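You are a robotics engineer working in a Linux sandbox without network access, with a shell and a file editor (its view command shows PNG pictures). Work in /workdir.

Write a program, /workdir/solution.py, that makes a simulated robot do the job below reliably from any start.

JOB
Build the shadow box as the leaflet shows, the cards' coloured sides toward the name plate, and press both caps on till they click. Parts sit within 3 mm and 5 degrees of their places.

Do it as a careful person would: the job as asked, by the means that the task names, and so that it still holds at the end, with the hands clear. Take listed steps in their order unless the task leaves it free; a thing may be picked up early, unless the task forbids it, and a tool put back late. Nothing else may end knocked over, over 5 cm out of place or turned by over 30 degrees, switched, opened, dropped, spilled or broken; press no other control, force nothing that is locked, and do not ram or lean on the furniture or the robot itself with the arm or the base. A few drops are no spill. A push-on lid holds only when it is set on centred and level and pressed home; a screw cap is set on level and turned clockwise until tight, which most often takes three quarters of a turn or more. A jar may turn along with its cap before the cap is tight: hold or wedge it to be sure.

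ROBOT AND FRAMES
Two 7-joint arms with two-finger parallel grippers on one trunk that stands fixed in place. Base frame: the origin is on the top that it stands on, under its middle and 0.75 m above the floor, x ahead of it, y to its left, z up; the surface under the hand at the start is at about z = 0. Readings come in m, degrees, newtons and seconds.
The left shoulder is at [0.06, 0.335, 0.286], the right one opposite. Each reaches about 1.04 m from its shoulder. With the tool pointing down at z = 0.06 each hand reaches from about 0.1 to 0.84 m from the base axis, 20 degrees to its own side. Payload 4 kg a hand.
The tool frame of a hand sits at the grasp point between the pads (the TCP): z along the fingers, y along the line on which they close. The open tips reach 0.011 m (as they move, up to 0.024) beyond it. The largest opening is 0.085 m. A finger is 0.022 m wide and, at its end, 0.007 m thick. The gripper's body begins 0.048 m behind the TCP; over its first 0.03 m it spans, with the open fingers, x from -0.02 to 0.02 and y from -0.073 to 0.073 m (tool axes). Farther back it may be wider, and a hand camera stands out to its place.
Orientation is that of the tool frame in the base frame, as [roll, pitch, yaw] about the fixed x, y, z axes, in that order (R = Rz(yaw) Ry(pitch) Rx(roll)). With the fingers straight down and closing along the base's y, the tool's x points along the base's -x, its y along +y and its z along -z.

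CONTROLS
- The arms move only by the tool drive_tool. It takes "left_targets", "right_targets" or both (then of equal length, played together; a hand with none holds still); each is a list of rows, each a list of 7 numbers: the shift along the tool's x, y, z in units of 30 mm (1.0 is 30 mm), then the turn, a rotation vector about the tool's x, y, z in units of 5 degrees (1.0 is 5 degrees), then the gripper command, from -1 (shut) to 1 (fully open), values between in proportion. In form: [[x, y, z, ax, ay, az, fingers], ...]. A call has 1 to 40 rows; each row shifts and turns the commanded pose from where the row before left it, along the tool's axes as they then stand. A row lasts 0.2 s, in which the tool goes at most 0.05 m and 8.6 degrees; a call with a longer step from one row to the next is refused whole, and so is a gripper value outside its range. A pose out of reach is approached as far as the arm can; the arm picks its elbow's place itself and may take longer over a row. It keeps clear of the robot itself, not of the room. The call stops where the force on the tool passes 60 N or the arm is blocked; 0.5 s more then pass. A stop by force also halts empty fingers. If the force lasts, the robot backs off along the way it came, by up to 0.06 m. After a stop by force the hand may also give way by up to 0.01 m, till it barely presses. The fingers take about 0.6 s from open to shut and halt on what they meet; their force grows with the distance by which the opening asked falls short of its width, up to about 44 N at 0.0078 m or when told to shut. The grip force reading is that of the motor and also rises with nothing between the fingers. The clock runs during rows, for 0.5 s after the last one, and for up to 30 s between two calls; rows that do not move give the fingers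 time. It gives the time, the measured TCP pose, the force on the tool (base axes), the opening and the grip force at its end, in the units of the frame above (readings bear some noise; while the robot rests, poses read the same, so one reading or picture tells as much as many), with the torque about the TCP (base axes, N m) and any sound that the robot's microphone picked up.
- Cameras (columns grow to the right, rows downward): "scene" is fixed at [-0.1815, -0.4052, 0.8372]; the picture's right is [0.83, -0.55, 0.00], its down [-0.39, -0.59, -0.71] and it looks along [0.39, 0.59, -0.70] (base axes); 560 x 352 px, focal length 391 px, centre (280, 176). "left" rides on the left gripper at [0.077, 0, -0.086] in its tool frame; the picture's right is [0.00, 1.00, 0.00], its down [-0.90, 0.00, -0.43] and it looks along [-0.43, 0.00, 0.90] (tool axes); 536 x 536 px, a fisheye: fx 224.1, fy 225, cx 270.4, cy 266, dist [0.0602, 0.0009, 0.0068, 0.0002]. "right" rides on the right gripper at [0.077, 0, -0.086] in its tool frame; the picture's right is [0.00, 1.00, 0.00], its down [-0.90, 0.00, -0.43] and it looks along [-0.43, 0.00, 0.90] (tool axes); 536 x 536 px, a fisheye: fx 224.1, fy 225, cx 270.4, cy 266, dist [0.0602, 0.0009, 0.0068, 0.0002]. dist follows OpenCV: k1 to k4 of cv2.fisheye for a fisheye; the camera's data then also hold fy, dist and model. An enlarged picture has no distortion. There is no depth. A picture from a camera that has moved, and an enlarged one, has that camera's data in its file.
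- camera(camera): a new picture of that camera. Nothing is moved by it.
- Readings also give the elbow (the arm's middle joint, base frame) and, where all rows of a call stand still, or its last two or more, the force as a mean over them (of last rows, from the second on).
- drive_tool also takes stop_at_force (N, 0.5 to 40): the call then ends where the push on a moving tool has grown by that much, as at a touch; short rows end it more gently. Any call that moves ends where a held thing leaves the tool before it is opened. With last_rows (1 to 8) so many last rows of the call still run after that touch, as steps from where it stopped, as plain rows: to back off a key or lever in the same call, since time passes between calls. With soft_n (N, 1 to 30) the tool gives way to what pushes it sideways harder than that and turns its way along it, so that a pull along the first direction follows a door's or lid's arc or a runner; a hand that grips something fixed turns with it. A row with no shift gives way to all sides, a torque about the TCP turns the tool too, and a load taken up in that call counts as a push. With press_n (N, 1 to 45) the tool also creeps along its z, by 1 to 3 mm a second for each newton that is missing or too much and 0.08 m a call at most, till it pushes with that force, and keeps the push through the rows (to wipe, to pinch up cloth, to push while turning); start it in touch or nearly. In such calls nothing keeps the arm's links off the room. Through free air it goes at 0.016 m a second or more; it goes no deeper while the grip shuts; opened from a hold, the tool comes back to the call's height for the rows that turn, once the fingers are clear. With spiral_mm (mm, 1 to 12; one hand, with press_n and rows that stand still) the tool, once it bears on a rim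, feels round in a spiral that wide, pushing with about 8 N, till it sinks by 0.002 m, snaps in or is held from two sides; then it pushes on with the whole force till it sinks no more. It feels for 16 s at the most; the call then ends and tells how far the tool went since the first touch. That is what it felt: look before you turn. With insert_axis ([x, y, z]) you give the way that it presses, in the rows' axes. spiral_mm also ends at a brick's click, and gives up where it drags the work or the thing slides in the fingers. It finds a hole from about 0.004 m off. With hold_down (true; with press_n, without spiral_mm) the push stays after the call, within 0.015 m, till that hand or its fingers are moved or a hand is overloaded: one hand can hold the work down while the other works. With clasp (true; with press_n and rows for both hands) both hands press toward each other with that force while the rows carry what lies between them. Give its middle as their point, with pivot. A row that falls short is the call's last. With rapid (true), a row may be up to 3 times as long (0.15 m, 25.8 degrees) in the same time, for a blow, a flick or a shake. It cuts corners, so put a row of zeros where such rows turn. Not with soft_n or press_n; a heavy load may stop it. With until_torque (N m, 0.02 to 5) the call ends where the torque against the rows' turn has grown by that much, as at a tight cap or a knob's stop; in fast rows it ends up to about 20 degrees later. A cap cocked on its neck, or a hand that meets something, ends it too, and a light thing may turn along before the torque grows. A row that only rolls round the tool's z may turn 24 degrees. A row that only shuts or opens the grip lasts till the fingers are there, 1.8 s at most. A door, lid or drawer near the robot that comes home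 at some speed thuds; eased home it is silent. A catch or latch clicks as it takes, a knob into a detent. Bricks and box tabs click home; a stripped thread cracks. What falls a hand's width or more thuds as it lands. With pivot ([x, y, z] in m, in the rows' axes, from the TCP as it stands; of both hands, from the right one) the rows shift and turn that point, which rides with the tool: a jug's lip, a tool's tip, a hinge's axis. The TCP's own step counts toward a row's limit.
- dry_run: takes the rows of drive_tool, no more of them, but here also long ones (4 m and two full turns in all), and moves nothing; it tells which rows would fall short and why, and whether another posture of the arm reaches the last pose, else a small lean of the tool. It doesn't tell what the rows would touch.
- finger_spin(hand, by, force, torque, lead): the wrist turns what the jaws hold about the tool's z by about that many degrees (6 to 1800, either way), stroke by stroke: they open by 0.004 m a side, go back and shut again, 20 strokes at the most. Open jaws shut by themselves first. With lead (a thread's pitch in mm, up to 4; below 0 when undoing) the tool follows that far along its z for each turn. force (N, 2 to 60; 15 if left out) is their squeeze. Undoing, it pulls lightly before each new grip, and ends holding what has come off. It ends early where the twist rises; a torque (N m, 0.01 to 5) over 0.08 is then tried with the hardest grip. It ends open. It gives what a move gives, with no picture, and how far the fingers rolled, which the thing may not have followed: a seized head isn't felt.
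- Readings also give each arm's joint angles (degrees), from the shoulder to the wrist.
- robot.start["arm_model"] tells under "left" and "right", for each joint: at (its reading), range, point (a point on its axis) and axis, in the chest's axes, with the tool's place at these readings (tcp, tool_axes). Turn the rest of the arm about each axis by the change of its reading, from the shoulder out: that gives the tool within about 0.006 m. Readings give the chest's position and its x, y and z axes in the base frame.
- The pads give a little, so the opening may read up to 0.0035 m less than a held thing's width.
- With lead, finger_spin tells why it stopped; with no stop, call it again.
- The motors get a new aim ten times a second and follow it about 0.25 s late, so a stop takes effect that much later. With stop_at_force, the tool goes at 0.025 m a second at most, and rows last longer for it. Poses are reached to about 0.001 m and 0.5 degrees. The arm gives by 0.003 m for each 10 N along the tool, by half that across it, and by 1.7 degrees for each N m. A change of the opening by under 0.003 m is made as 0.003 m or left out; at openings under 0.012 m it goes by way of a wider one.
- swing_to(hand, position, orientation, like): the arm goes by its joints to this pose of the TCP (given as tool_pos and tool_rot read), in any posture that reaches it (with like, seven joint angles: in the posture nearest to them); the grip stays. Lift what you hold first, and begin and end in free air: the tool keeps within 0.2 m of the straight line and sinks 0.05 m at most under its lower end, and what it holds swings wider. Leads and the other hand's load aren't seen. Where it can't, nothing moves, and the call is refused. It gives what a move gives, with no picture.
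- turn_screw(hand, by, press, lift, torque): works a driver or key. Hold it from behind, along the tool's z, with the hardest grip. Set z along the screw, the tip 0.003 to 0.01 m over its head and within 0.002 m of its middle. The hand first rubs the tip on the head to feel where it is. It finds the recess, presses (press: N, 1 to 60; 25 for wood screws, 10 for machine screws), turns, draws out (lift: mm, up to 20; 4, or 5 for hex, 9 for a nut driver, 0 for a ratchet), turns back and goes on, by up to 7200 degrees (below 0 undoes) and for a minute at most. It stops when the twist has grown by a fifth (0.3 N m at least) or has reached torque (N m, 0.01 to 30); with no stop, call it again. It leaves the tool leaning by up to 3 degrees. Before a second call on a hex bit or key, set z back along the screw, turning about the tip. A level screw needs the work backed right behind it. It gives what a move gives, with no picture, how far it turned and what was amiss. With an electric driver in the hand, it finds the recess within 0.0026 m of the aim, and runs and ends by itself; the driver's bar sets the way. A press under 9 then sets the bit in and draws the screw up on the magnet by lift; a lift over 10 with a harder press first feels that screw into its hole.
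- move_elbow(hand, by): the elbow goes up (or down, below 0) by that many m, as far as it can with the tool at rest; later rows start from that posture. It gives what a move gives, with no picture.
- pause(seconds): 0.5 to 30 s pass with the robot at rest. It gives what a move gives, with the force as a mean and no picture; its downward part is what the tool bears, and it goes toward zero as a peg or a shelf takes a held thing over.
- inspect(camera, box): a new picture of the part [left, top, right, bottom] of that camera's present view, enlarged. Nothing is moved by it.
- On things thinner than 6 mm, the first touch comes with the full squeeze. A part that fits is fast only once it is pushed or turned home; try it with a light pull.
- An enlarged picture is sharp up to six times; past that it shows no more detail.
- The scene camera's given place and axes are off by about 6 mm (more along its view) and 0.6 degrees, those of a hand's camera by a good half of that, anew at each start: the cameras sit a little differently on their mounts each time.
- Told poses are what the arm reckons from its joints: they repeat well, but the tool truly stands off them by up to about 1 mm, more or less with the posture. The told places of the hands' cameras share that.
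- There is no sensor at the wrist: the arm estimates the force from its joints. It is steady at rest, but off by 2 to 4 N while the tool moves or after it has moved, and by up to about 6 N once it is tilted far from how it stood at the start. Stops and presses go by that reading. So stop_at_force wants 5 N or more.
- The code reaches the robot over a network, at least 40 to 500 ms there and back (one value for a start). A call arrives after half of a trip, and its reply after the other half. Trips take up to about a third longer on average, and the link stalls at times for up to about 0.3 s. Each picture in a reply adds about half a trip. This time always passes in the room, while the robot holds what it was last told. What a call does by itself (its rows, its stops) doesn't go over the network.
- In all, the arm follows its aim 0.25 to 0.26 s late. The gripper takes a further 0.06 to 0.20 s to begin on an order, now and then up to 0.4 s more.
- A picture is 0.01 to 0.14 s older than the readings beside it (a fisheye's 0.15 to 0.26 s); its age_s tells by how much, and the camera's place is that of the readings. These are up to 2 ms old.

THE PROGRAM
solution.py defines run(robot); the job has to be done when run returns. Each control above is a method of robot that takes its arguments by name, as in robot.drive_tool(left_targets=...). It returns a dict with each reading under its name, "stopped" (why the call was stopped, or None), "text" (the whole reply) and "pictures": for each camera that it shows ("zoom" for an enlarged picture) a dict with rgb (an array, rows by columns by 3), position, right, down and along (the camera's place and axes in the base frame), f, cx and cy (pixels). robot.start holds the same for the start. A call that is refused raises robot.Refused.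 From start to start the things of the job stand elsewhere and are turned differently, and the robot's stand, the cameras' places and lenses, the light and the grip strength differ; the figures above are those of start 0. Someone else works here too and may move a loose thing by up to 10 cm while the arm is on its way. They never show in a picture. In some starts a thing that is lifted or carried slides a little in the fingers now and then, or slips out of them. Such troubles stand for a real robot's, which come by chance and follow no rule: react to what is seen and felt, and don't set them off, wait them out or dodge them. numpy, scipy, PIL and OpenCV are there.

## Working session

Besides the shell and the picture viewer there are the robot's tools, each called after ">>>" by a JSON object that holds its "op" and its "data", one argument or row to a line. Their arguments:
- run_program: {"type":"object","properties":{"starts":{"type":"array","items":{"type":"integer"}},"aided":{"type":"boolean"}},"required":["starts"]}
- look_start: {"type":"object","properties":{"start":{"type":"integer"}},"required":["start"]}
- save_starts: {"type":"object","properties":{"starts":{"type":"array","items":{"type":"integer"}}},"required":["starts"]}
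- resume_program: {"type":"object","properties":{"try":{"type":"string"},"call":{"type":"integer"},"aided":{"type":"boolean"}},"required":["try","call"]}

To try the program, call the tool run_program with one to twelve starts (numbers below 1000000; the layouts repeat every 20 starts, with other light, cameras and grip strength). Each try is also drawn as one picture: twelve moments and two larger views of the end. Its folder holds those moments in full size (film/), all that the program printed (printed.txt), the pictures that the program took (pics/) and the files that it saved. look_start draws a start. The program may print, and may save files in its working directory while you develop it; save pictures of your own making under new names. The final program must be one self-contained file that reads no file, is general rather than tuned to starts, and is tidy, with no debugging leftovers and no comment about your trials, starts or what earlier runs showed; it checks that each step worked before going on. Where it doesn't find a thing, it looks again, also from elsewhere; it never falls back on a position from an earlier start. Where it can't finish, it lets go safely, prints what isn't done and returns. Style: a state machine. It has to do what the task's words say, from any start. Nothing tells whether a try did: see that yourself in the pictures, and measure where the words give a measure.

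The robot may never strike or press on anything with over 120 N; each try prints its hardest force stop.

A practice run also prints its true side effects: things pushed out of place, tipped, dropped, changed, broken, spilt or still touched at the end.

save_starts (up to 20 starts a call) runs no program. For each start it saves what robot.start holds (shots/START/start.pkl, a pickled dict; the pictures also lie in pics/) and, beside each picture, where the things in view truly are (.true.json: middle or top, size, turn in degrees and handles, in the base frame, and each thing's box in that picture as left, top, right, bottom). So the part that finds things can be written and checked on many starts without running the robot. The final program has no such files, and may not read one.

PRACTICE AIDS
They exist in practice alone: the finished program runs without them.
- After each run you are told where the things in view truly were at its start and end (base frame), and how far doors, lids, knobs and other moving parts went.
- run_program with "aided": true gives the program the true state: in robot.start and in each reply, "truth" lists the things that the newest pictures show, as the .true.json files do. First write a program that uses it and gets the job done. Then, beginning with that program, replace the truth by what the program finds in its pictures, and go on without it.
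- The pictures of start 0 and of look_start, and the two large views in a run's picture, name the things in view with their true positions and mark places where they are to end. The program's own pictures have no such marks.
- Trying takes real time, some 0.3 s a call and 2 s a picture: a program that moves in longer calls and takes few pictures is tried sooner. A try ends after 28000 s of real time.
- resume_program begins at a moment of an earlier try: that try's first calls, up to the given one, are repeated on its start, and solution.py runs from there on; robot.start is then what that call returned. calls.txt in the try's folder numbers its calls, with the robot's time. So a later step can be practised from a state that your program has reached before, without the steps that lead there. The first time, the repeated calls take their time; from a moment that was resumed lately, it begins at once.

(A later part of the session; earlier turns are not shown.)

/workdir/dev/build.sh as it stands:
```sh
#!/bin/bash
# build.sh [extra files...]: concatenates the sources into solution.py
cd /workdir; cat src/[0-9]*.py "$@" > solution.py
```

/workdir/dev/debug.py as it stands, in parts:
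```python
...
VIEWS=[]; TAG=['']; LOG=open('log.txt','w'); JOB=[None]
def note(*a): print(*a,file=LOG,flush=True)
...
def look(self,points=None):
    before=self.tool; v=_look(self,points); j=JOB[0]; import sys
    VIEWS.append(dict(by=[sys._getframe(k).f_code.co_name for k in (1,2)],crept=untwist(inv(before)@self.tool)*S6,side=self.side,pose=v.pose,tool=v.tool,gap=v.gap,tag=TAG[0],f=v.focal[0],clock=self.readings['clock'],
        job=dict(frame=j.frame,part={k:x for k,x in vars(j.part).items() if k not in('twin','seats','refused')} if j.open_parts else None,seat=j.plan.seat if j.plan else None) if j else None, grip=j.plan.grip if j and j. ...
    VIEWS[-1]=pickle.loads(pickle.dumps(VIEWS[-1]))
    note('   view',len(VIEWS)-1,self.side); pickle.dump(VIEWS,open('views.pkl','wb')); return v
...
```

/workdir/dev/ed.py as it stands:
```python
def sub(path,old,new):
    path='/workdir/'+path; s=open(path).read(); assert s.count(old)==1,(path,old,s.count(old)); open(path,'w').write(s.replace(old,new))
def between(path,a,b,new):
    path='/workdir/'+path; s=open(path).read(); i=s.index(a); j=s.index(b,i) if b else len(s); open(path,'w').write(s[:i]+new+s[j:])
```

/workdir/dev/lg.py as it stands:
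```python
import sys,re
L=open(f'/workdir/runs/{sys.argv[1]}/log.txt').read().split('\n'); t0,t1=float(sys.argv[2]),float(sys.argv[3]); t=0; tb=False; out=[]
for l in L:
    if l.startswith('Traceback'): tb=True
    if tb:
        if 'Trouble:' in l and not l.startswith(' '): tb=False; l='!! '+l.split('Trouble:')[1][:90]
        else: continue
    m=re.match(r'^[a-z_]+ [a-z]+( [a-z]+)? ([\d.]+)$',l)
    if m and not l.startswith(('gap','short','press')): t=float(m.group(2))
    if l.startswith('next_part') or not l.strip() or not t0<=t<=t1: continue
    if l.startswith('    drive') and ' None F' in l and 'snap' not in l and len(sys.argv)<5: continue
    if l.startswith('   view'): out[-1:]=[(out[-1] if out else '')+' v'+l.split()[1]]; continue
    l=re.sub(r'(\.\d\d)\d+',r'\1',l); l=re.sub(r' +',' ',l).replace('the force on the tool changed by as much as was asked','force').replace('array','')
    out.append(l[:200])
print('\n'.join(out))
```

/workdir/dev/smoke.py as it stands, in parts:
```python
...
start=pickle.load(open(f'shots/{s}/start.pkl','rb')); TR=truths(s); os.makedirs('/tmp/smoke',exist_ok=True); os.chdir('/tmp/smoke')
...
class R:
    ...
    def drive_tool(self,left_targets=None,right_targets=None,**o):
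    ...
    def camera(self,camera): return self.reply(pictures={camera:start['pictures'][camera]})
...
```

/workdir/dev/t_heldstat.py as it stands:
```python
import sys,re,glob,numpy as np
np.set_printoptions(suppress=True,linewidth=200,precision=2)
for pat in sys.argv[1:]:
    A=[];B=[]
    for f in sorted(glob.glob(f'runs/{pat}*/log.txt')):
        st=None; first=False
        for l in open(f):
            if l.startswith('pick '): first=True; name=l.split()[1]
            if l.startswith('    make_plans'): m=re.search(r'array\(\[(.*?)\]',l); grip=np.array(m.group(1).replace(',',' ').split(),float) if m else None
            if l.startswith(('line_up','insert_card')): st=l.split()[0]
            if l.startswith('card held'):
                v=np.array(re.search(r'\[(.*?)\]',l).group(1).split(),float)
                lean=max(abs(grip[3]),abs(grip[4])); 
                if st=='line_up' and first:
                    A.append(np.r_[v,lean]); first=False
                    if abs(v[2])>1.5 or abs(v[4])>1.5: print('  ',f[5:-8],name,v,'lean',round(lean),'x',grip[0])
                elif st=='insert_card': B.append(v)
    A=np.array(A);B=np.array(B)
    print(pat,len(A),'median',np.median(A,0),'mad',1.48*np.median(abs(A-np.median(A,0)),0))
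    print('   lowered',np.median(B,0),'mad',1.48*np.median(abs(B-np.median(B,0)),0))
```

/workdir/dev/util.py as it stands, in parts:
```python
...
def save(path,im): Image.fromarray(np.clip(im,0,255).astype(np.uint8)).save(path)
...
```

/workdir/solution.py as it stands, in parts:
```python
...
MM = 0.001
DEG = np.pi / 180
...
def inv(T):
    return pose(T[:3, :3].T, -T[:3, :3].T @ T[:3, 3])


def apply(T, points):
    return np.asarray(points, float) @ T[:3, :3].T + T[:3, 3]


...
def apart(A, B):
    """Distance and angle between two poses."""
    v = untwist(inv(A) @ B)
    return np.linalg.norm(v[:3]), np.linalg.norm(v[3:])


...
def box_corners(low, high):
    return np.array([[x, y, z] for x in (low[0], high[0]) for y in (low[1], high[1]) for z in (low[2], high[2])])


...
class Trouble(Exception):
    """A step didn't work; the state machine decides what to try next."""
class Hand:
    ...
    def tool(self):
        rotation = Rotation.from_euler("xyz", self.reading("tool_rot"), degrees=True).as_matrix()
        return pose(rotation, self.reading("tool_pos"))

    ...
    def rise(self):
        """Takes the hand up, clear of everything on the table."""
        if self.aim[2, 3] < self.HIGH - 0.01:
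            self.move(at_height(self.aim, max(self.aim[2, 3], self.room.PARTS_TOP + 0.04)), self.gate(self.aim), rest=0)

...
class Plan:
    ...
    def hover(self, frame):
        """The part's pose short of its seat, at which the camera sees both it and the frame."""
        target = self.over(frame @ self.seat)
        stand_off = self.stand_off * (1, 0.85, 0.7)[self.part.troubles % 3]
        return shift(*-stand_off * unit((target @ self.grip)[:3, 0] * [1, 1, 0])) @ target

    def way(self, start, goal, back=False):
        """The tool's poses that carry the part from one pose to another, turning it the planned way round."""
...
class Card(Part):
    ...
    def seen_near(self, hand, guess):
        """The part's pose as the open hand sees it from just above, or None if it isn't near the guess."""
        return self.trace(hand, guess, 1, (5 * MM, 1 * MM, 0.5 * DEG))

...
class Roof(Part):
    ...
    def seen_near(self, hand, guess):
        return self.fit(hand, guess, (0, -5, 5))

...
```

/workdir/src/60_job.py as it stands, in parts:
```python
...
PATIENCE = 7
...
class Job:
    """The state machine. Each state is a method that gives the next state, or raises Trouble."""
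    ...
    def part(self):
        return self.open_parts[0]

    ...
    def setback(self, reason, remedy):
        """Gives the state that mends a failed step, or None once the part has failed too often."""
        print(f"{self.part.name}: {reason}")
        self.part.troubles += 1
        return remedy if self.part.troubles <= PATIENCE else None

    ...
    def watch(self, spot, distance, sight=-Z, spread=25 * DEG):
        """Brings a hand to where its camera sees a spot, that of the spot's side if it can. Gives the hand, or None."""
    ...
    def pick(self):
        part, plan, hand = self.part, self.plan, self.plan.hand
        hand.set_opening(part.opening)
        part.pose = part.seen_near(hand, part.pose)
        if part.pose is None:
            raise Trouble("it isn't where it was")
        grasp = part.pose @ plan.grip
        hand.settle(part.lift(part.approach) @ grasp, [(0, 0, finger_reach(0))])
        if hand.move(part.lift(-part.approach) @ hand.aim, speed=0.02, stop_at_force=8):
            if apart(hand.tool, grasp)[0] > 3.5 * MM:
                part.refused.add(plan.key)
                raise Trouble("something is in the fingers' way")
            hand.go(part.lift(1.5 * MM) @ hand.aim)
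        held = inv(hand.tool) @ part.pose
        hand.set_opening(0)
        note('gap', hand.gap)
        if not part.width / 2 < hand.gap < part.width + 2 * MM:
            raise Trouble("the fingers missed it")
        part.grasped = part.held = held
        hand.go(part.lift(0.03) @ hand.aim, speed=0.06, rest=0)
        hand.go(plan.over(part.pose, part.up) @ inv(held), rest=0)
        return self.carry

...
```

```bash
cd /workdir && cat src/45_parts.py; python dev/t_heldstat.py 023; for s in 70 85 96; do echo == $s; python dev/lg.py 023_start$s 0 900 | grep -B7 -A9 "^!!" | grep "card held\|short\|!!\|frame" | cut -c1-150; done
```

```text
# ------------------------------------------------------------------ the roof
# Its axes: x along the handle, the origin in the middle of the plate's underside.

ROOF_HALF, ROOF_THICKNESS, HOLE_RADIUS = np.array([98, 72]) * MM, 6 * MM, 3.9 * MM
HANDLE_HALF, HANDLE_TOP = np.array([34, 7.7]) * MM, 24 * MM
ROOF_REST, ROOF_TOP = 16 * MM, WALL_TOP + ROOF_THICKNESS
ROOF_RIM = np.array([(*ROOF_HALF * (x, y), 0) for x in (-1, -0.5, 0, 0.5, 1) for y in (-1, 0, 1) if max(abs(x), abs(y)) == 1])


def roof_layers(rest):
    """The looks of the roof where it rests at that height."""
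    return [(rest + HANDLE_TOP, "wood", 0.5, [(-0.032, 0.032, -0.006, 0.006)]),
            (rest, "pale", 0.5, [(-0.09, 0.09, 0.025, 0.065), (-0.09, 0.09, -0.065, -0.025),
                                 (-0.09, -0.05, -0.03, 0.03), (0.05, 0.09, -0.03, 0.03)]),
            (rest + HANDLE_TOP, "wood", -0.3, [(-0.045, 0.045, 0.012, 0.02), (-0.045, 0.045, -0.02, -0.012),
                                               (-0.05, -0.041, -0.02, 0.02), (0.041, 0.05, -0.02, 0.02)])]


def handle_outline(eye):
    return box_outline((*-HANDLE_HALF, ROOF_THICKNESS), (*HANDLE_HALF, HANDLE_TOP), eye, LESS_WARM, 2 * MM)


def roof_outline(eye):
    plate = box_outline((*-ROOF_HALF, 0), (*ROOF_HALF, ROOF_THICKNESS), eye, ANY_STEP, 4 * MM)
    plate = plate[np.abs(plate[:, 5]) < 0.5]
    handle = handle_outline(eye)
    return np.vstack([plate, handle[::3]] + [ring(np.array([x, 0, ROOF_THICKNESS]), HOLE_RADIUS, ANY_STEP, 12) for x in (-PIN_X, PIN_X)])


def lock_roof(view, guess):
    """The roof's pose from a level guess; it may lie aslant, one edge on the table. None where no roof fits."""
    yaws, rest = yaw_of(guess) + np.arange(-20, 21, 2) * DEG, guess[2, 3]
    level = raised(search(view, roof_layers(rest), yaws, around(guess, 0.14), cell=1.5 * MM)[0][1], rest)
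    handle = shift(z=HANDLE_TOP)
    starts = [level @ handle @ turn(axis, 8 * DEG) @ inv(handle) for axis in (0 * X, X, -X, Y, -Y)]
    T, share = fit_outline(view, roof_outline, starts, [8 * MM] * 3 + [5 * DEG] * 3, (8, 6, 4, 2.5, 1.5, 1, 0.7), least=1.5)
    return T if share > 0.55 else None


# ------------------------------------------------------------------ the board that the roof and the caps come on
# Its axes: y along its two rails, the origin on the table under its middle.

BOARD_TOP, RAIL_TOP = 8 * MM, 16 * MM
BOARD_LAYERS = [(BOARD_TOP, "wood", 1.0, [(-0.1, 0.1, -0.1, 0.1)]),
                (BOARD_TOP, "wood", -0.5, [(-0.13, 0.13, 0.115, 0.13), (-0.13, 0.13, -0.13, -0.115),
                                           (0.115, 0.13, -0.13, 0.13), (-0.13, -0.115, -0.13, 0.13)])]
RAIL_EDGES = np.vstack([edge((x + side * 0.004, -0.045, RAIL_TOP), (x + side * 0.004, 0.085, RAIL_TOP), side * X, DARKER)
                        for x in (-0.06, 0.06) for side in (-1, 1)])


def board_outline(eye):
    plate = box_outline((-0.105, -0.11, 0), (0.105, 0.11, BOARD_TOP), eye, LESS_WARM, 6 * MM)
    return np.vstack([plate[np.abs(plate[:, 5]) < 0.5], RAIL_EDGES])


def lock_board(view, near):
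    """The pose of the board that lies under or beside a pose. None where no board fits."""
    guess = search(view, BOARD_LAYERS, np.arange(0, 90, 2) * DEG, around(near, 0.3), cell=3 * MM)[0][1]
    starts = [guess @ turn(Z, quarter * np.pi / 2) for quarter in range(4)]
    T, share = fit_outline(view, board_outline, starts, [6 * MM, 6 * MM, 2 * MM, 0, 0, 3 * DEG], (8, 5, 3, 2), least=1.2)
    note('board', share, untwist(T) * S6)
    return levelled(T, 0) if share > 0.55 else None


# ------------------------------------------------------------------ the caps
# A cap's axes: z from its open end to its crown, the origin in the middle of the open end.

CAP_RADIUS, CAP_SHOULDER, CAP_HEIGHT, CAP_CROWN = 9 * MM, 16 * MM, 20 * MM, 5 * MM
CAP_CORNERS = box_corners((-CAP_RADIUS, -CAP_RADIUS, 0), (CAP_RADIUS, CAP_RADIUS, CAP_HEIGHT))
CAP_BOX = box_corners((-0.017, -0.017, -0.008), (0.017, 0.017, 0.028))
CAP_LAYERS = [(14 * MM, "gold", 1.0, [(-0.008, 0.008, -0.008, 0.008)]),
              (14 * MM, "gold", -0.7, [(-0.02, 0.02, 0.016, 0.02), (-0.02, 0.02, -0.02, -0.016),
                                       (0.016, 0.02, -0.02, 0.02), (-0.02, -0.016, -0.02, 0.02)])]


def turned_outline(eye, radius, shoulder, crown, height):
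    """The silhouette of a brass cylinder with a bevelled top, and the rim of its crown."""
    profile = [(0, 0), (radius, 0), (radius, shoulder), (crown, height), (0, height)]
    outward = ring(0 * Z, 1, ANY_STEP, 40)[:, 6:9]
    normals = [unit(outward * (z1 - z0) + Z * (r0 - r1)) for (r0, z0), (r1, z1) in zip(profile, profile[1:])]
    facing = [np.sum(normal * (eye - outward * r - Z * z), 1) > 0 for normal, (r, z) in zip(normals, profile)]
    edges = []
    for i in (1, 2, 3):
        rim = ring(profile[i][1] * Z, profile[i][0], BLUER, 40)
        rim[:, 6:9] = np.where(facing[i][:, None], normals[i - 1], normals[i])
        edges.append(rim[facing[i - 1] != facing[i]])
    edges.append(ring(height * Z, crown, ANY_STEP, 40)[facing[2] & facing[3]])
    if np.hypot(*eye[:2]) > 2 * radius:
        for side in (-1, 1):
            angle = np.arctan2(eye[1], eye[0]) + side * np.arccos(radius / np.hypot(*eye[:2]))
            out = np.array([np.cos(angle), np.sin(angle), 0])
            edges.append(edge(radius * out, radius * out + shoulder * Z, out, BLUER, radius / 6))
    return np.vstack(edges)


def cap_outline(eye):
    return turned_outline(eye, CAP_RADIUS, CAP_SHOULDER, CAP_CROWN, CAP_HEIGHT)


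def pin_outline(eye):
    """The part of a pin that stands above the roof."""
    edges = turned_outline(eye, 3 * MM, PIN_TOP - ROOF_TOP - 2 * MM, 2 * MM, PIN_TOP - ROOF_TOP)
    return edges[edges[:, 2] > 0.5 * MM]


def fit_cap(view, starts, first_reach=3, tilt=4 * DEG, sideways=4 * MM):
    slack = [sideways, sideways, 4 * MM, tilt, tilt, 0]
    return fit_outline(view, cap_outline, starts, slack, (first_reach, 2, 1.2, 0.7, 0.45), least=2.0)


def rested(view, T):
    """The pose of a cap seen at T, given that it stands or lies on the table or on the board. A lying cap's y points up."""
    if tilt_of(T) < 45 * DEG:
        axes, height = turn(Z, yaw_of(T))[:3, :3], CAP_HEIGHT / 2
    else:
        axis, height = unit(T[:3, 2] * [1, 1, 0]), CAP_RADIUS
        axes = np.column_stack([np.cross(Z, axis), Z, axis])
    middle = apply(T, CAP_HEIGHT / 2 * Z)
    ground = BOARD_TOP if middle[2] - height > 2 * MM else 0.0
    return pose(axes, view.on_level(view.project(middle), ground + height)) @ shift(z=-CAP_HEIGHT / 2)


def lock_cap(view, spot, yaw):
    """The pose of the cap near a spot, lying or else standing at that yaw. None where no cap fits."""
    found = search(view, CAP_LAYERS, [0], around(shift(*spot), 0.05), count=2, cell=MM)
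    score, place = max(found, key=lambda hit: hit[0] - 20 * np.linalg.norm(hit[1][:3, 3] - spot))
    lying, fits = [turn(Z, heading) @ turn(Y, np.pi / 2) for heading in np.arange(0, 360, 30) * DEG], []
    for ground in (0, BOARD_TOP):
        centre = shift(*view.on_level(view.project(place[:3, 3] + CAP_LAYERS[0][0] * Z), ground + CAP_RADIUS))
        fits.append(fit_cap(view, [centre @ R @ shift(z=-CAP_RADIUS) for R in lying], tilt=12 * DEG))
        fits += [fit_cap(view, [centre @ flat(0, 0, -CAP_RADIUS, yaw)], first_reach) for first_reach in (2, 4)]
    T, share = max(fits, key=lambda fit: fit[1])
    note('cap shares', sorted(round(float(f[1]), 2) for f in fits)[::-1][:6], untwist(T) * S6)
    return rested(view, T) if share > 0.55 and share + score > 1.1 else None
   023_start49 blue [-0.07 -0.03  1.88  0.06  0.68  0.12] lean 0 x 28.0
   023_start49 pink [-0.05  0.19  1.87 -0.02  0.89 -0.1 ] lean 27 x -2.65
   023_start49 red [-0.02  0.15  1.44 -0.    1.59 -0.05] lean 27 x 47.35
   023_start81 purple [-0.06 -0.05  1.67  0.06  0.33  0.08] lean 0 x 28.0
   023_start85 blue [ 0.07 -0.16  1.62  0.07 -0.3  -0.19] lean 0 x -28.0
   023_start85 teal [-0.08  0.03  2.12 -0.04  0.8  -0.05] lean 10 x 14.24
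   023_start86 teal [-0.13  0.26  3.22 -0.08  0.24 -0.14] lean 0 x 28.0
   023_start88 pink [-0.02  0.21  0.77 -0.09 -1.52  0.1 ] lean 0 x 28.0
   023_start88 orange [ 0.01 -0.18  0.55  0.1   2.47  0.19] lean 0 x -28.0
   023_start88 gold [ 0.05 -0.13 -1.1   0.06 -2.54  0.35] lean 0 x 28.0
   023_start94 gold [ 0.04  0.08 -0.79  0.07 -3.    0.09] lean 0 x 28.0
   023_start95 pink [-0.03 -0.14 -0.32  0.1   3.1  -0.02] lean 0 x -28.0
   023_start96 purple [ 0.02  0.37  0.82 -0.08  3.07  0.23] lean 0 x -28.0
   023_start96 teal [-0.05 -0.21  1.63  0.18  0.73  0.05] lean 27 x -2.65
   023_start96 gold [ 0.02 -0.28 -0.15  0.1  -2.5   0.19] lean 0 x 28.0
   023_start97 pink [-0.08  0.13  1.79 -0.02  0.6  -0.11] lean 0 x 28.0
023 84 median [-0.02  0.07  0.68  0.    0.54 -0.01  0.  ] mad [0.03 0.18 0.68 0.09 0.31 0.15 0.  ]
   lowered [ 0.   -0.01  0.    0.   -0.06  0.02] mad [0.   0.1  0.01 0.07 0.24 0.06]
== 70
frame [-0.17 -0.2 0. 0. 0. 0.12] 0.84 v28
card held [-0.02 -0.03 0.76 0.05 0.74 0.03] 0.92 bottom [-1.35 0.09 -0.32]
short 0.08 v29
card held [ 0.08 0.07 -0.43 -0.09 6.71 -0.05] 0.55 bottom [-12.53 -0.17 -9.64]
!! it catches on the mouth of its slot
frame [ 0.5 -0.14 0. 0. 0. -0.06] 0.85 v31
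card held [-0.15 0.11 -6.66 -0.04 3.08 0.03] 0.87 bottom [ -5.81 0.09 -11.08]
short 0.63 v32
card held [ 0. -0.04 -0. 0.09 0.06 0.08] 0.97 bottom [-0.12 0.25 -0.1 ]
short 0.24
frame [-0.08 1.27 0. 0. 0. 0.46] 0.95 v46
card held [ 0.01 0.09 0.07 -0.11 -0.64 0.16] 0.98 bottom [ 1.16 -0.25 -0.51]
short 14.82
!! it catches on the mouth of its slot
frame [-0.21 -0.21 0. 0. 0. 0.03] 0.96 v48
card held [-0.03 0.15 -0.79 -0.14 2.03 0.07] 1.0 bottom [-3.64 -0.15 1.12]
short 0.08 v49
card held [ 0.02 -0.15 0.06 0.03 0.87 -0.18] 0.91 bottom [-1.54 0.06 0.88]
short -0.11
== 85
frame [0.17 0.12 0. 0. 0. 0.05] 0.93 v38
card held [-0.04 0.06 0.97 -0.04 0.75 -0.09] 1.0 bottom [-1.39 -0.11 0.11]
short 14.13
!! it catches on the mouth of its slot
frame [0.15 0.06 0. 0. 0. 0.01] 0.93 v40
card held [-0.04 0.06 1.15 -0.04 0.68 -0.09] 1.0 bottom [-1.27 -0.12 0.36]
short -0.86 v41
card held [-0. -0.04 0.01 0.01 -0.23 0.04] 0.96 bottom [0.41 0.03 0.28]
short -0.53
== 96
frame [-0.28 -0.33 0. 0. 0. 0.07] 0.93 v53
card held [ 0.02 -0.28 -0.15 0.1 -2.5 0.19] 1.0 bottom [4.47 0.08 2.22]
short 16.53
!! it catches on the mouth of its slot
frame [ 0.26 0.2 0. 0. 0. -0.03] 0.95 v55
card held [ 0.03 -0.33 0.11 0.13 -5.75 0.13] 1.0 bottom [10.09 0.04 5.83]
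short 0.75 v56
card held [-0. 0.04 0.01 -0.1 -0.19 0.03] 0.93 bottom [ 0.34 -0.12 0.19]
short 0.20
```

```bash
cd /workdir && cat > dev/troubles.py <<'E'
import sys,re,glob,collections
C=collections.defaultdict(list); n=0
for pat in sys.argv[1:]:
    for f in sorted(glob.glob(f'runs/{pat}*/log.txt')):
        n+=1; st=''
        for l in open(f):
            m=re.match(r'^([a-z_]+) ([a-z]+( [a-z]+)?) ([\d.]+)$',l.strip())
            if m and not l.startswith(('gap','short','press ')): st=(m.group(1),m.group(2).split()[-1])
            if 'Trouble:' in l and not l.startswith(' '):
                t=l.split('Trouble:')[1].strip(); t=re.sub(r'the (left|right) hand was stopped: stopped in row (\d+) \(\w+ hand\): ',r'',t)[:40]
                C[st+(t,)].append(f[5:-8].replace('_start',':'))
print(n,'runs')
for k,v in sorted(C.items()): print(k,len(v),' '.join(sorted(set(v))))
E
python dev/troubles.py 018 019 020 021 023
```

```text
50 runs
('carry', 'cap', 'the held thing left the tool; the comman') 1 018:8
('carry', 'card', 'the held thing left the tool; the comman') 2 020:50 021:63
('find_caps', 'cap', 'it is nowhere to be seen') 5 018:8
('find_cards', 'card', "it isn't on the stand") 7 020:50
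('insert_card', 'card', 'it catches on the mouth of its slot') 19 018:19 019:37 021:49 021:60 021:61 021:71 023:70 023:85 023:96
('pick', 'cap', "it isn't where it was") 9 018:19 020:42 020:43 020:45 020:46 020:49 023:49 023:84 023:97
('pick', 'cap', "something is in the fingers' way") 2 023:94
('pick', 'card', "it isn't where it was") 2 018:9 019:21
('pick', 'card', 'the fingers missed it') 1 021:70
('pick', 'card', 'the held thing left the tool; the comman') 9 019:27 019:37 020:44 020:49 021:50 021:70 023:94
('pick', 'roof', 'the held thing left the tool; the comman') 1 018:1
('reach', 'card', 'no hand can carry it to its place') 8 021:70
```

```bash
cd /workdir && python dev/lg.py 018_start8 0 2000 | grep -B8 -A8 "held thing" | cut -c1-200; for r in 020_start50 021_start63; do python dev/lg.py $r 0 2000 | grep -B5 -A1 "^!!.*held thing" | cut -c1-200; done; python - <<'E'
from PIL import Image
ims=[]
for s in ('018_start8','020_start50'):
    im=Image.open(f'/workdir/runs/{s}/film.png'); w,h=im.size
    ims.append(im.crop((0,int(h*0.6),w,h)))
W=ims[0].size[0]; out=Image.new('RGB',(W,sum(i.size[1] for i in ims))); y=0
for i in ims: out.paste(i,(0,y)); y+=i.size[1]
out.save('/tmp/m.png')
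E
```

```text
 search (0.97, ([198., -14.]), 148)
 lock_roof [195.73 -14.19 126.34 0.03 -0.23 146.94]
reach second cap 722.9
 make_plans 4 [('right', ([ 0. , 18.78, 21.23, -46.73, -46.73, -80.93]), 263, 0.08, 0.02, 0.0)]
pick second cap 734.1 v88
cap [-0.13 -0.36 -0.79 -1.09 -0.74 0. ] 0.68
gap 0.01
carry second cap 745.3
 drive right {} stopped in row 5 (right hand): the held thing left the tool; the commanded pose is now the F [-0.7 -0.2 1.5] gap 0.0 err [ -23.64 -382.88 -49.86 42.45 -46.99 -120.89] thud
!! the right hand was stopped: stopped in row 5 (right hand): the held thing left the tool; 
look_again second cap 746.8
find_caps second cap 752.5 v89
 search (0.2, ([ 591.5, -103.5]), 0) (0.2, ([ 408.5, -592.5]), 0) (0.19, ([ 57.5, -540. ]), 0) (0.19, ([ 591.5, -486. ]), 0) (0.19, ([ 102.5, -592.5]), 0) (0.19, ([587., -90.]), 0) (0.19, ([ 57.5, -17
caps [] v90
 search (0.2, ([ 591.5, -285. ]), 0) (0.19, ([ 587. , -271.5]), 0) (0.19, ([ 57.5, -358.5]), 0) (0.19, ([ 57.5, 642. ]), 0) (0.19, ([591.5, 642. ]), 0) (0.18, ([ 267.5, -285. ]), 0) (0.17, ([ 179., -3
caps [] v91
 search (0.85, ([270.5, -85.5]), 0) (0.38, ([507.5, 67.5]), 0) (0.31, ([270.5, 39. ]), 0) (0.26, ([213.5, 76.5]), 0) (0.25, ([237.5, 61.5]), 0) (0.23, ([225.5, 69. ]), 0) (0.22, ([249.5, 54. ]), 0) (0
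 search (0.76, ([297.5, 262.5]), 2)
card read [-0.01 0.04 0. 0. 0. -0.13] [5.32 5. 5. 5. 0.64 5. 5. ]
card seen [-0.79 0.04 0.15 -0. -0.07 -0.13] [ True True]
gap 0.00
carry purple card 384.5
 drive left {} stopped in row 4 (left hand): the held thing left the tool; the commanded pose is now the F [ 0.4 0.3 -1.2] gap 0.0 err [-218.48 -58.21 -0.68 0.42 -0.48 -151.16] thud
!! the left hand was stopped: stopped in row 4 (left hand): the held thing left the tool; th
look_again purple card 385.9
card read [0. 0.23 0. 0. 0. 0.09] [5. 0.14 5. 3.47 5. 5. 5. ]
card seen [ 0.92 0.23 0.22 -0. 0.11 0.09] [ True True]
gap 0.00
carry pink card 186.5
 drive right {} stopped in row 4 (right hand): the held thing left the tool; the commanded pose is now the F [-0.2 -0.5 1.6] gap 0.0 err [-66.21 -35.72 11.52 2.15 -0.32 10.52] thud
!! the right hand was stopped: stopped in row 4 (right hand): the held thing left the tool; 
look_again pink card 187.8
```

View /tmp/m.png

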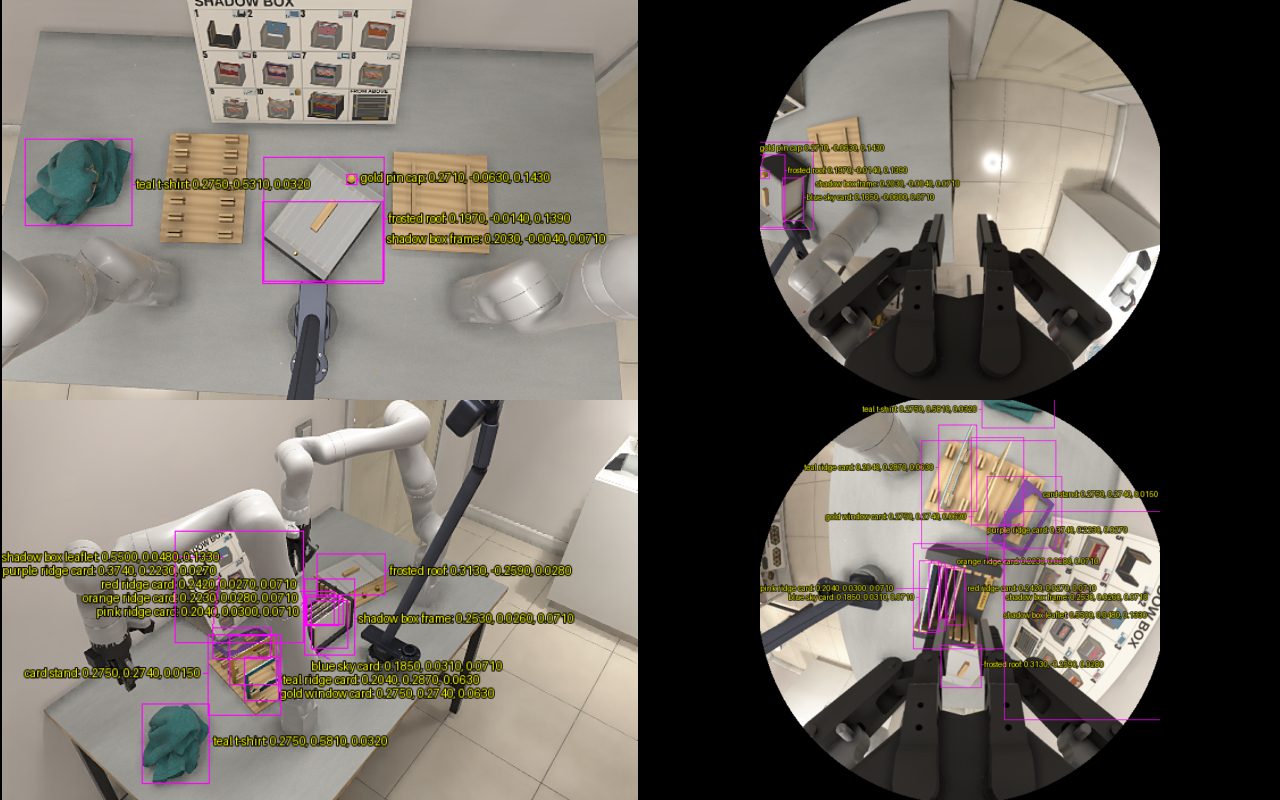

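```bash
cd /workdir && python - <<'E'
import sys; sys.path.insert(0,'dev')
from ed import *
sub('src/60_job.py','''        part.pose = part.seen_near(hand, part.pose)
        if part.pose is None:
            raise Trouble("it isn't where it was")
''','''        planned, part.pose = part.pose, part.seen_near(hand, part.pose)
        if part.pose is None:
            raise Trouble("it isn't where it was")
        if apart(planned, part.pose)[0] > 6 * MM:
            return self.setback("it lies a little off", self.reach)
''')
E
cat > dev/exp7.py <<'E'
# practice harness: lets cards go early in the carry, and records how they lie
def step(state):
    job=JOB[0]; TAG[0]=state.__name__; note(TAG[0],job.part.name if job.open_parts else '',job.hands[0].readings['clock'])
def run(robot):
    job=Job(robot); JOB[0]=job
    rng=np.random.default_rng(int(abs(robot.start['left_tool_pos'][0]*1e4+robot.start['right_tool_pos'][1]*3e4)))
    k=int(rng.integers(0,4)); drops={k,k+3}
    carry=Job.carry; FALLS=[]
    def falling(self):
        i=self.cards.index(self.part)
        if i not in drops: return carry(self)
        plan,hand=self.plan,self.plan.hand
        goals=tuple(plan.way(hand.aim@inv(plan.grip),plan.hover(self.frame)@inv(self.part.held)@inv(plan.grip)))
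        poses=[T for a,b in zip((hand.aim,)+goals,goals) for T in between(a,b,0.04,8*DEG)]
        r=min(int(rng.integers(1,6)),len(poses)-1); poses=poses[:r+2]
        rows=[hand.row(a,b) for a,b in zip([hand.aim]+poses,poses)]
        for row in rows[r:]: row[6]=-0.5
        reply=robot.drive_tool(**{hand.side+'_targets':rows}); hand.readings.update(reply); hand.aim=hand.tool; hand.opening=0.022
        spot=apply(hand.tool@self.part.held,0*X)*[1,1,0]; name=self.part.colour; TAG[0]='fallen'; first=len(VIEWS); truth=None
        hand.rise()
        for sight,d in ((-Z,0.45),(0.22*X-Z,0.36),(-0.22*X-Z,0.36)):
            h=self.watch(spot+0.05*Z,d,sight,12*DEG)
            if h: h.look(spot+box_corners((-0.22,-0.22,0.05),(0.22,0.22,0.05)))
        for t in robot.camera(camera=h.side if h else hand.side).get('truth',[]):
            if name+' ' in t['name'] and 'card' in t['name']: truth=t
        print('DROP',name,'row',r,'at',spot[:2].round(3),truth and {k:v for k,v in truth.items() if k not in('name','box','size')})
        FALLS.append(dict(name=name,spot=spot,views=list(range(first,len(VIEWS))),truth=truth,stand=self.stand,frame=self.frame,
                          others={c.colour:c.pose for c in self.cards[i+1:]})); pickle.dump(FALLS,open('falls.pkl','wb'))
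        self.part.fitted=True; self.part.held=None
        if i==max(drops): raise SystemError
        return self.next_part
    falling.__name__='carry'; Job.carry=falling
    global PATIENCE; PATIENCE=1
    try: job.run()
    except SystemError: pass
E
dev/build.sh dev/debug.py dev/exp7.py; python -c "import ast;ast.parse(open('solution.py').read())"; sed -n 1,60p dev/smoke.py | cut -c1-170
```

```text
"""Runs solution.py's state machine on a fake robot; perception runs on junk pictures and its results are overridden."""
import sys,pickle,os,random,time; sys.path.insert(0,'/workdir/dev'); sys.path.insert(0,'/workdir')
os.chdir('/workdir'); from util import truths
s=int(sys.argv[1]) if len(sys.argv)>1 else 8; P=float(sys.argv[2]) if len(sys.argv)>2 else 0
random.seed(int(sys.argv[3]) if len(sys.argv)>3 else 0)
start=pickle.load(open(f'shots/{s}/start.pkl','rb')); TR=truths(s); os.makedirs('/tmp/smoke',exist_ok=True); os.chdir('/tmp/smoke')
import solution as L; from solution import *
g=lambda n:[t for t in TR if n in t['name']]
f=g('frame')[0]; FRAME=flat(*f['centre'][:2],0,f['yaw']*DEG)@shift(y=0.011)
CARDS={n:flat(*g(n+' ')[0]['centre'][:2],STAND_TOP,g(n+' ')[0]['yaw']*DEG) for n in CARD_NAMES if n not in('gold','teal')}
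for n,k in(('gold','gold window'),('teal','teal ridge')): CARDS[n]=flat(*g(k)[0]['centre'][:2],STAND_TOP,g(k)[0]['yaw']*DEG)
ROOF=flat(*g('frosted')[0]['centre'][:2],ROOF_REST,g('frosted')[0]['yaw']*DEG)
CAPS=[shift(*t['centre'])@(turn(Z,0.05)@turn(X,np.pi/2) if t['centre'][2]<0.0095 else np.eye(4))@shift(z=-0.01) for t in g('pin cap')]
JOBS=[]; init=Job.__init__
def ini(self,r): init(self,r); JOBS.append(self)
Job.__init__=ini
bad=lambda:random.random()<P
class R:
    class Refused(Exception): pass
    def __init__(self):
        self.start=start; self.T={h:pose(Rotation.from_euler('xyz',start[h+'_tool_rot'],degrees=True).as_matrix(),start[h+'_tool_pos']) for h in('left','right')}; self.ga
    def reply(self,**k):
        r=dict(stopped=None,text='',clock=0,pictures={}); r.update(k)
        for h,T in self.T.items(): r.update({h+'_tool_pos':T[:3,3].tolist(),h+'_tool_rot':Rotation.from_matrix(T[:3,:3]).as_euler('xyz',degrees=True).tolist(),h+'_finger_
        for h in JOBS[0].hands:
            e=h.kinematics.postures(self.T[h.side])[1]
            if len(e): r[h.side+'_elbow']=e[len(e)//2].tolist()
        return r
    def drive_tool(self,left_targets=None,right_targets=None,**o):
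        h='left' if left_targets else 'right'; rows=left_targets or right_targets; assert 1<=len(rows)<=40
        stop='stopped by force' if 'stop_at_force' in o and bad() else None
        for r in rows[:1] if stop else rows:
            r=np.array(r); assert np.linalg.norm(r[:3])*.03<=.05 and np.linalg.norm(r[3:6])*5<=8.6 and abs(r[6])<=1,r
            self.T[h]=self.T[h]@twist(np.r_[r[:3]*.03,r[3:6]*5*DEG]); j=JOBS[0]
            self.gap[h]=max((r[6]+1)/2*.085,j.part.width if j.open_parts and (j.part.held is not None or TAG[0]=='pick') and not (r[6]==-1 and self.gap[h]==0) else 0)
        if rows[-1][6]==-1 and random.random()<P/6: self.gap[h]=0; stop='the held thing left'
        return self.reply(stopped=stop,**({'heard':'snap'} if 'press_n' in o and not bad() else {}))
    def dry_run(self,**k): return dict(text='fine')
    def pause(self,**k): return self.reply()
    def swing_to(self,hand,position,orientation,like): self.T[hand]=pose(Rotation.from_euler('xyz',orientation,degrees=True).as_matrix(),position); return self.reply()
    def camera(self,camera): return self.reply(pictures={camera:start['pictures'][camera]})
    def inspect(self,camera,box):
        assert box[2]>box[0] and box[3]>box[1],box; return self.reply(pictures={'zoom':start['pictures'][camera]})
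seen=set()
def over(name,fn):
    orig=getattr(L,name)
    def w(*a,**k):
        key=(name,sys._getframe(1).f_code.co_name)
        if key not in seen: seen.add(key); orig(*a,**k)
        return fn(*a,**k)
    setattr(L,name,w)
def srch(view,layers,yaws,area,count=1,cell=0):
    if layers is L.FRAME_LAYERS: return [(1,FRAME)]
    if layers is L.CAP_LAYERS: return [(1,levelled(c,0)) for c in CAPS]
    if layers[0][1]=='line': return [(1,levelled(CARDS['gold'],0))]
    return [(1,levelled(ROOF,0))]
def rc(views,guess,sideways):
    n=min(CARDS,key=lambda n:apart(CARDS[n],guess)[0]); b=bad()
    if sideways>0.005: return {m:(5. if b else 0,guess) for m in CARD_NAMES}
    return {m:(0 if m==n and apart(CARDS[n],guess)[1]<1 else 5.,guess) for m in CARD_NAMES}
```

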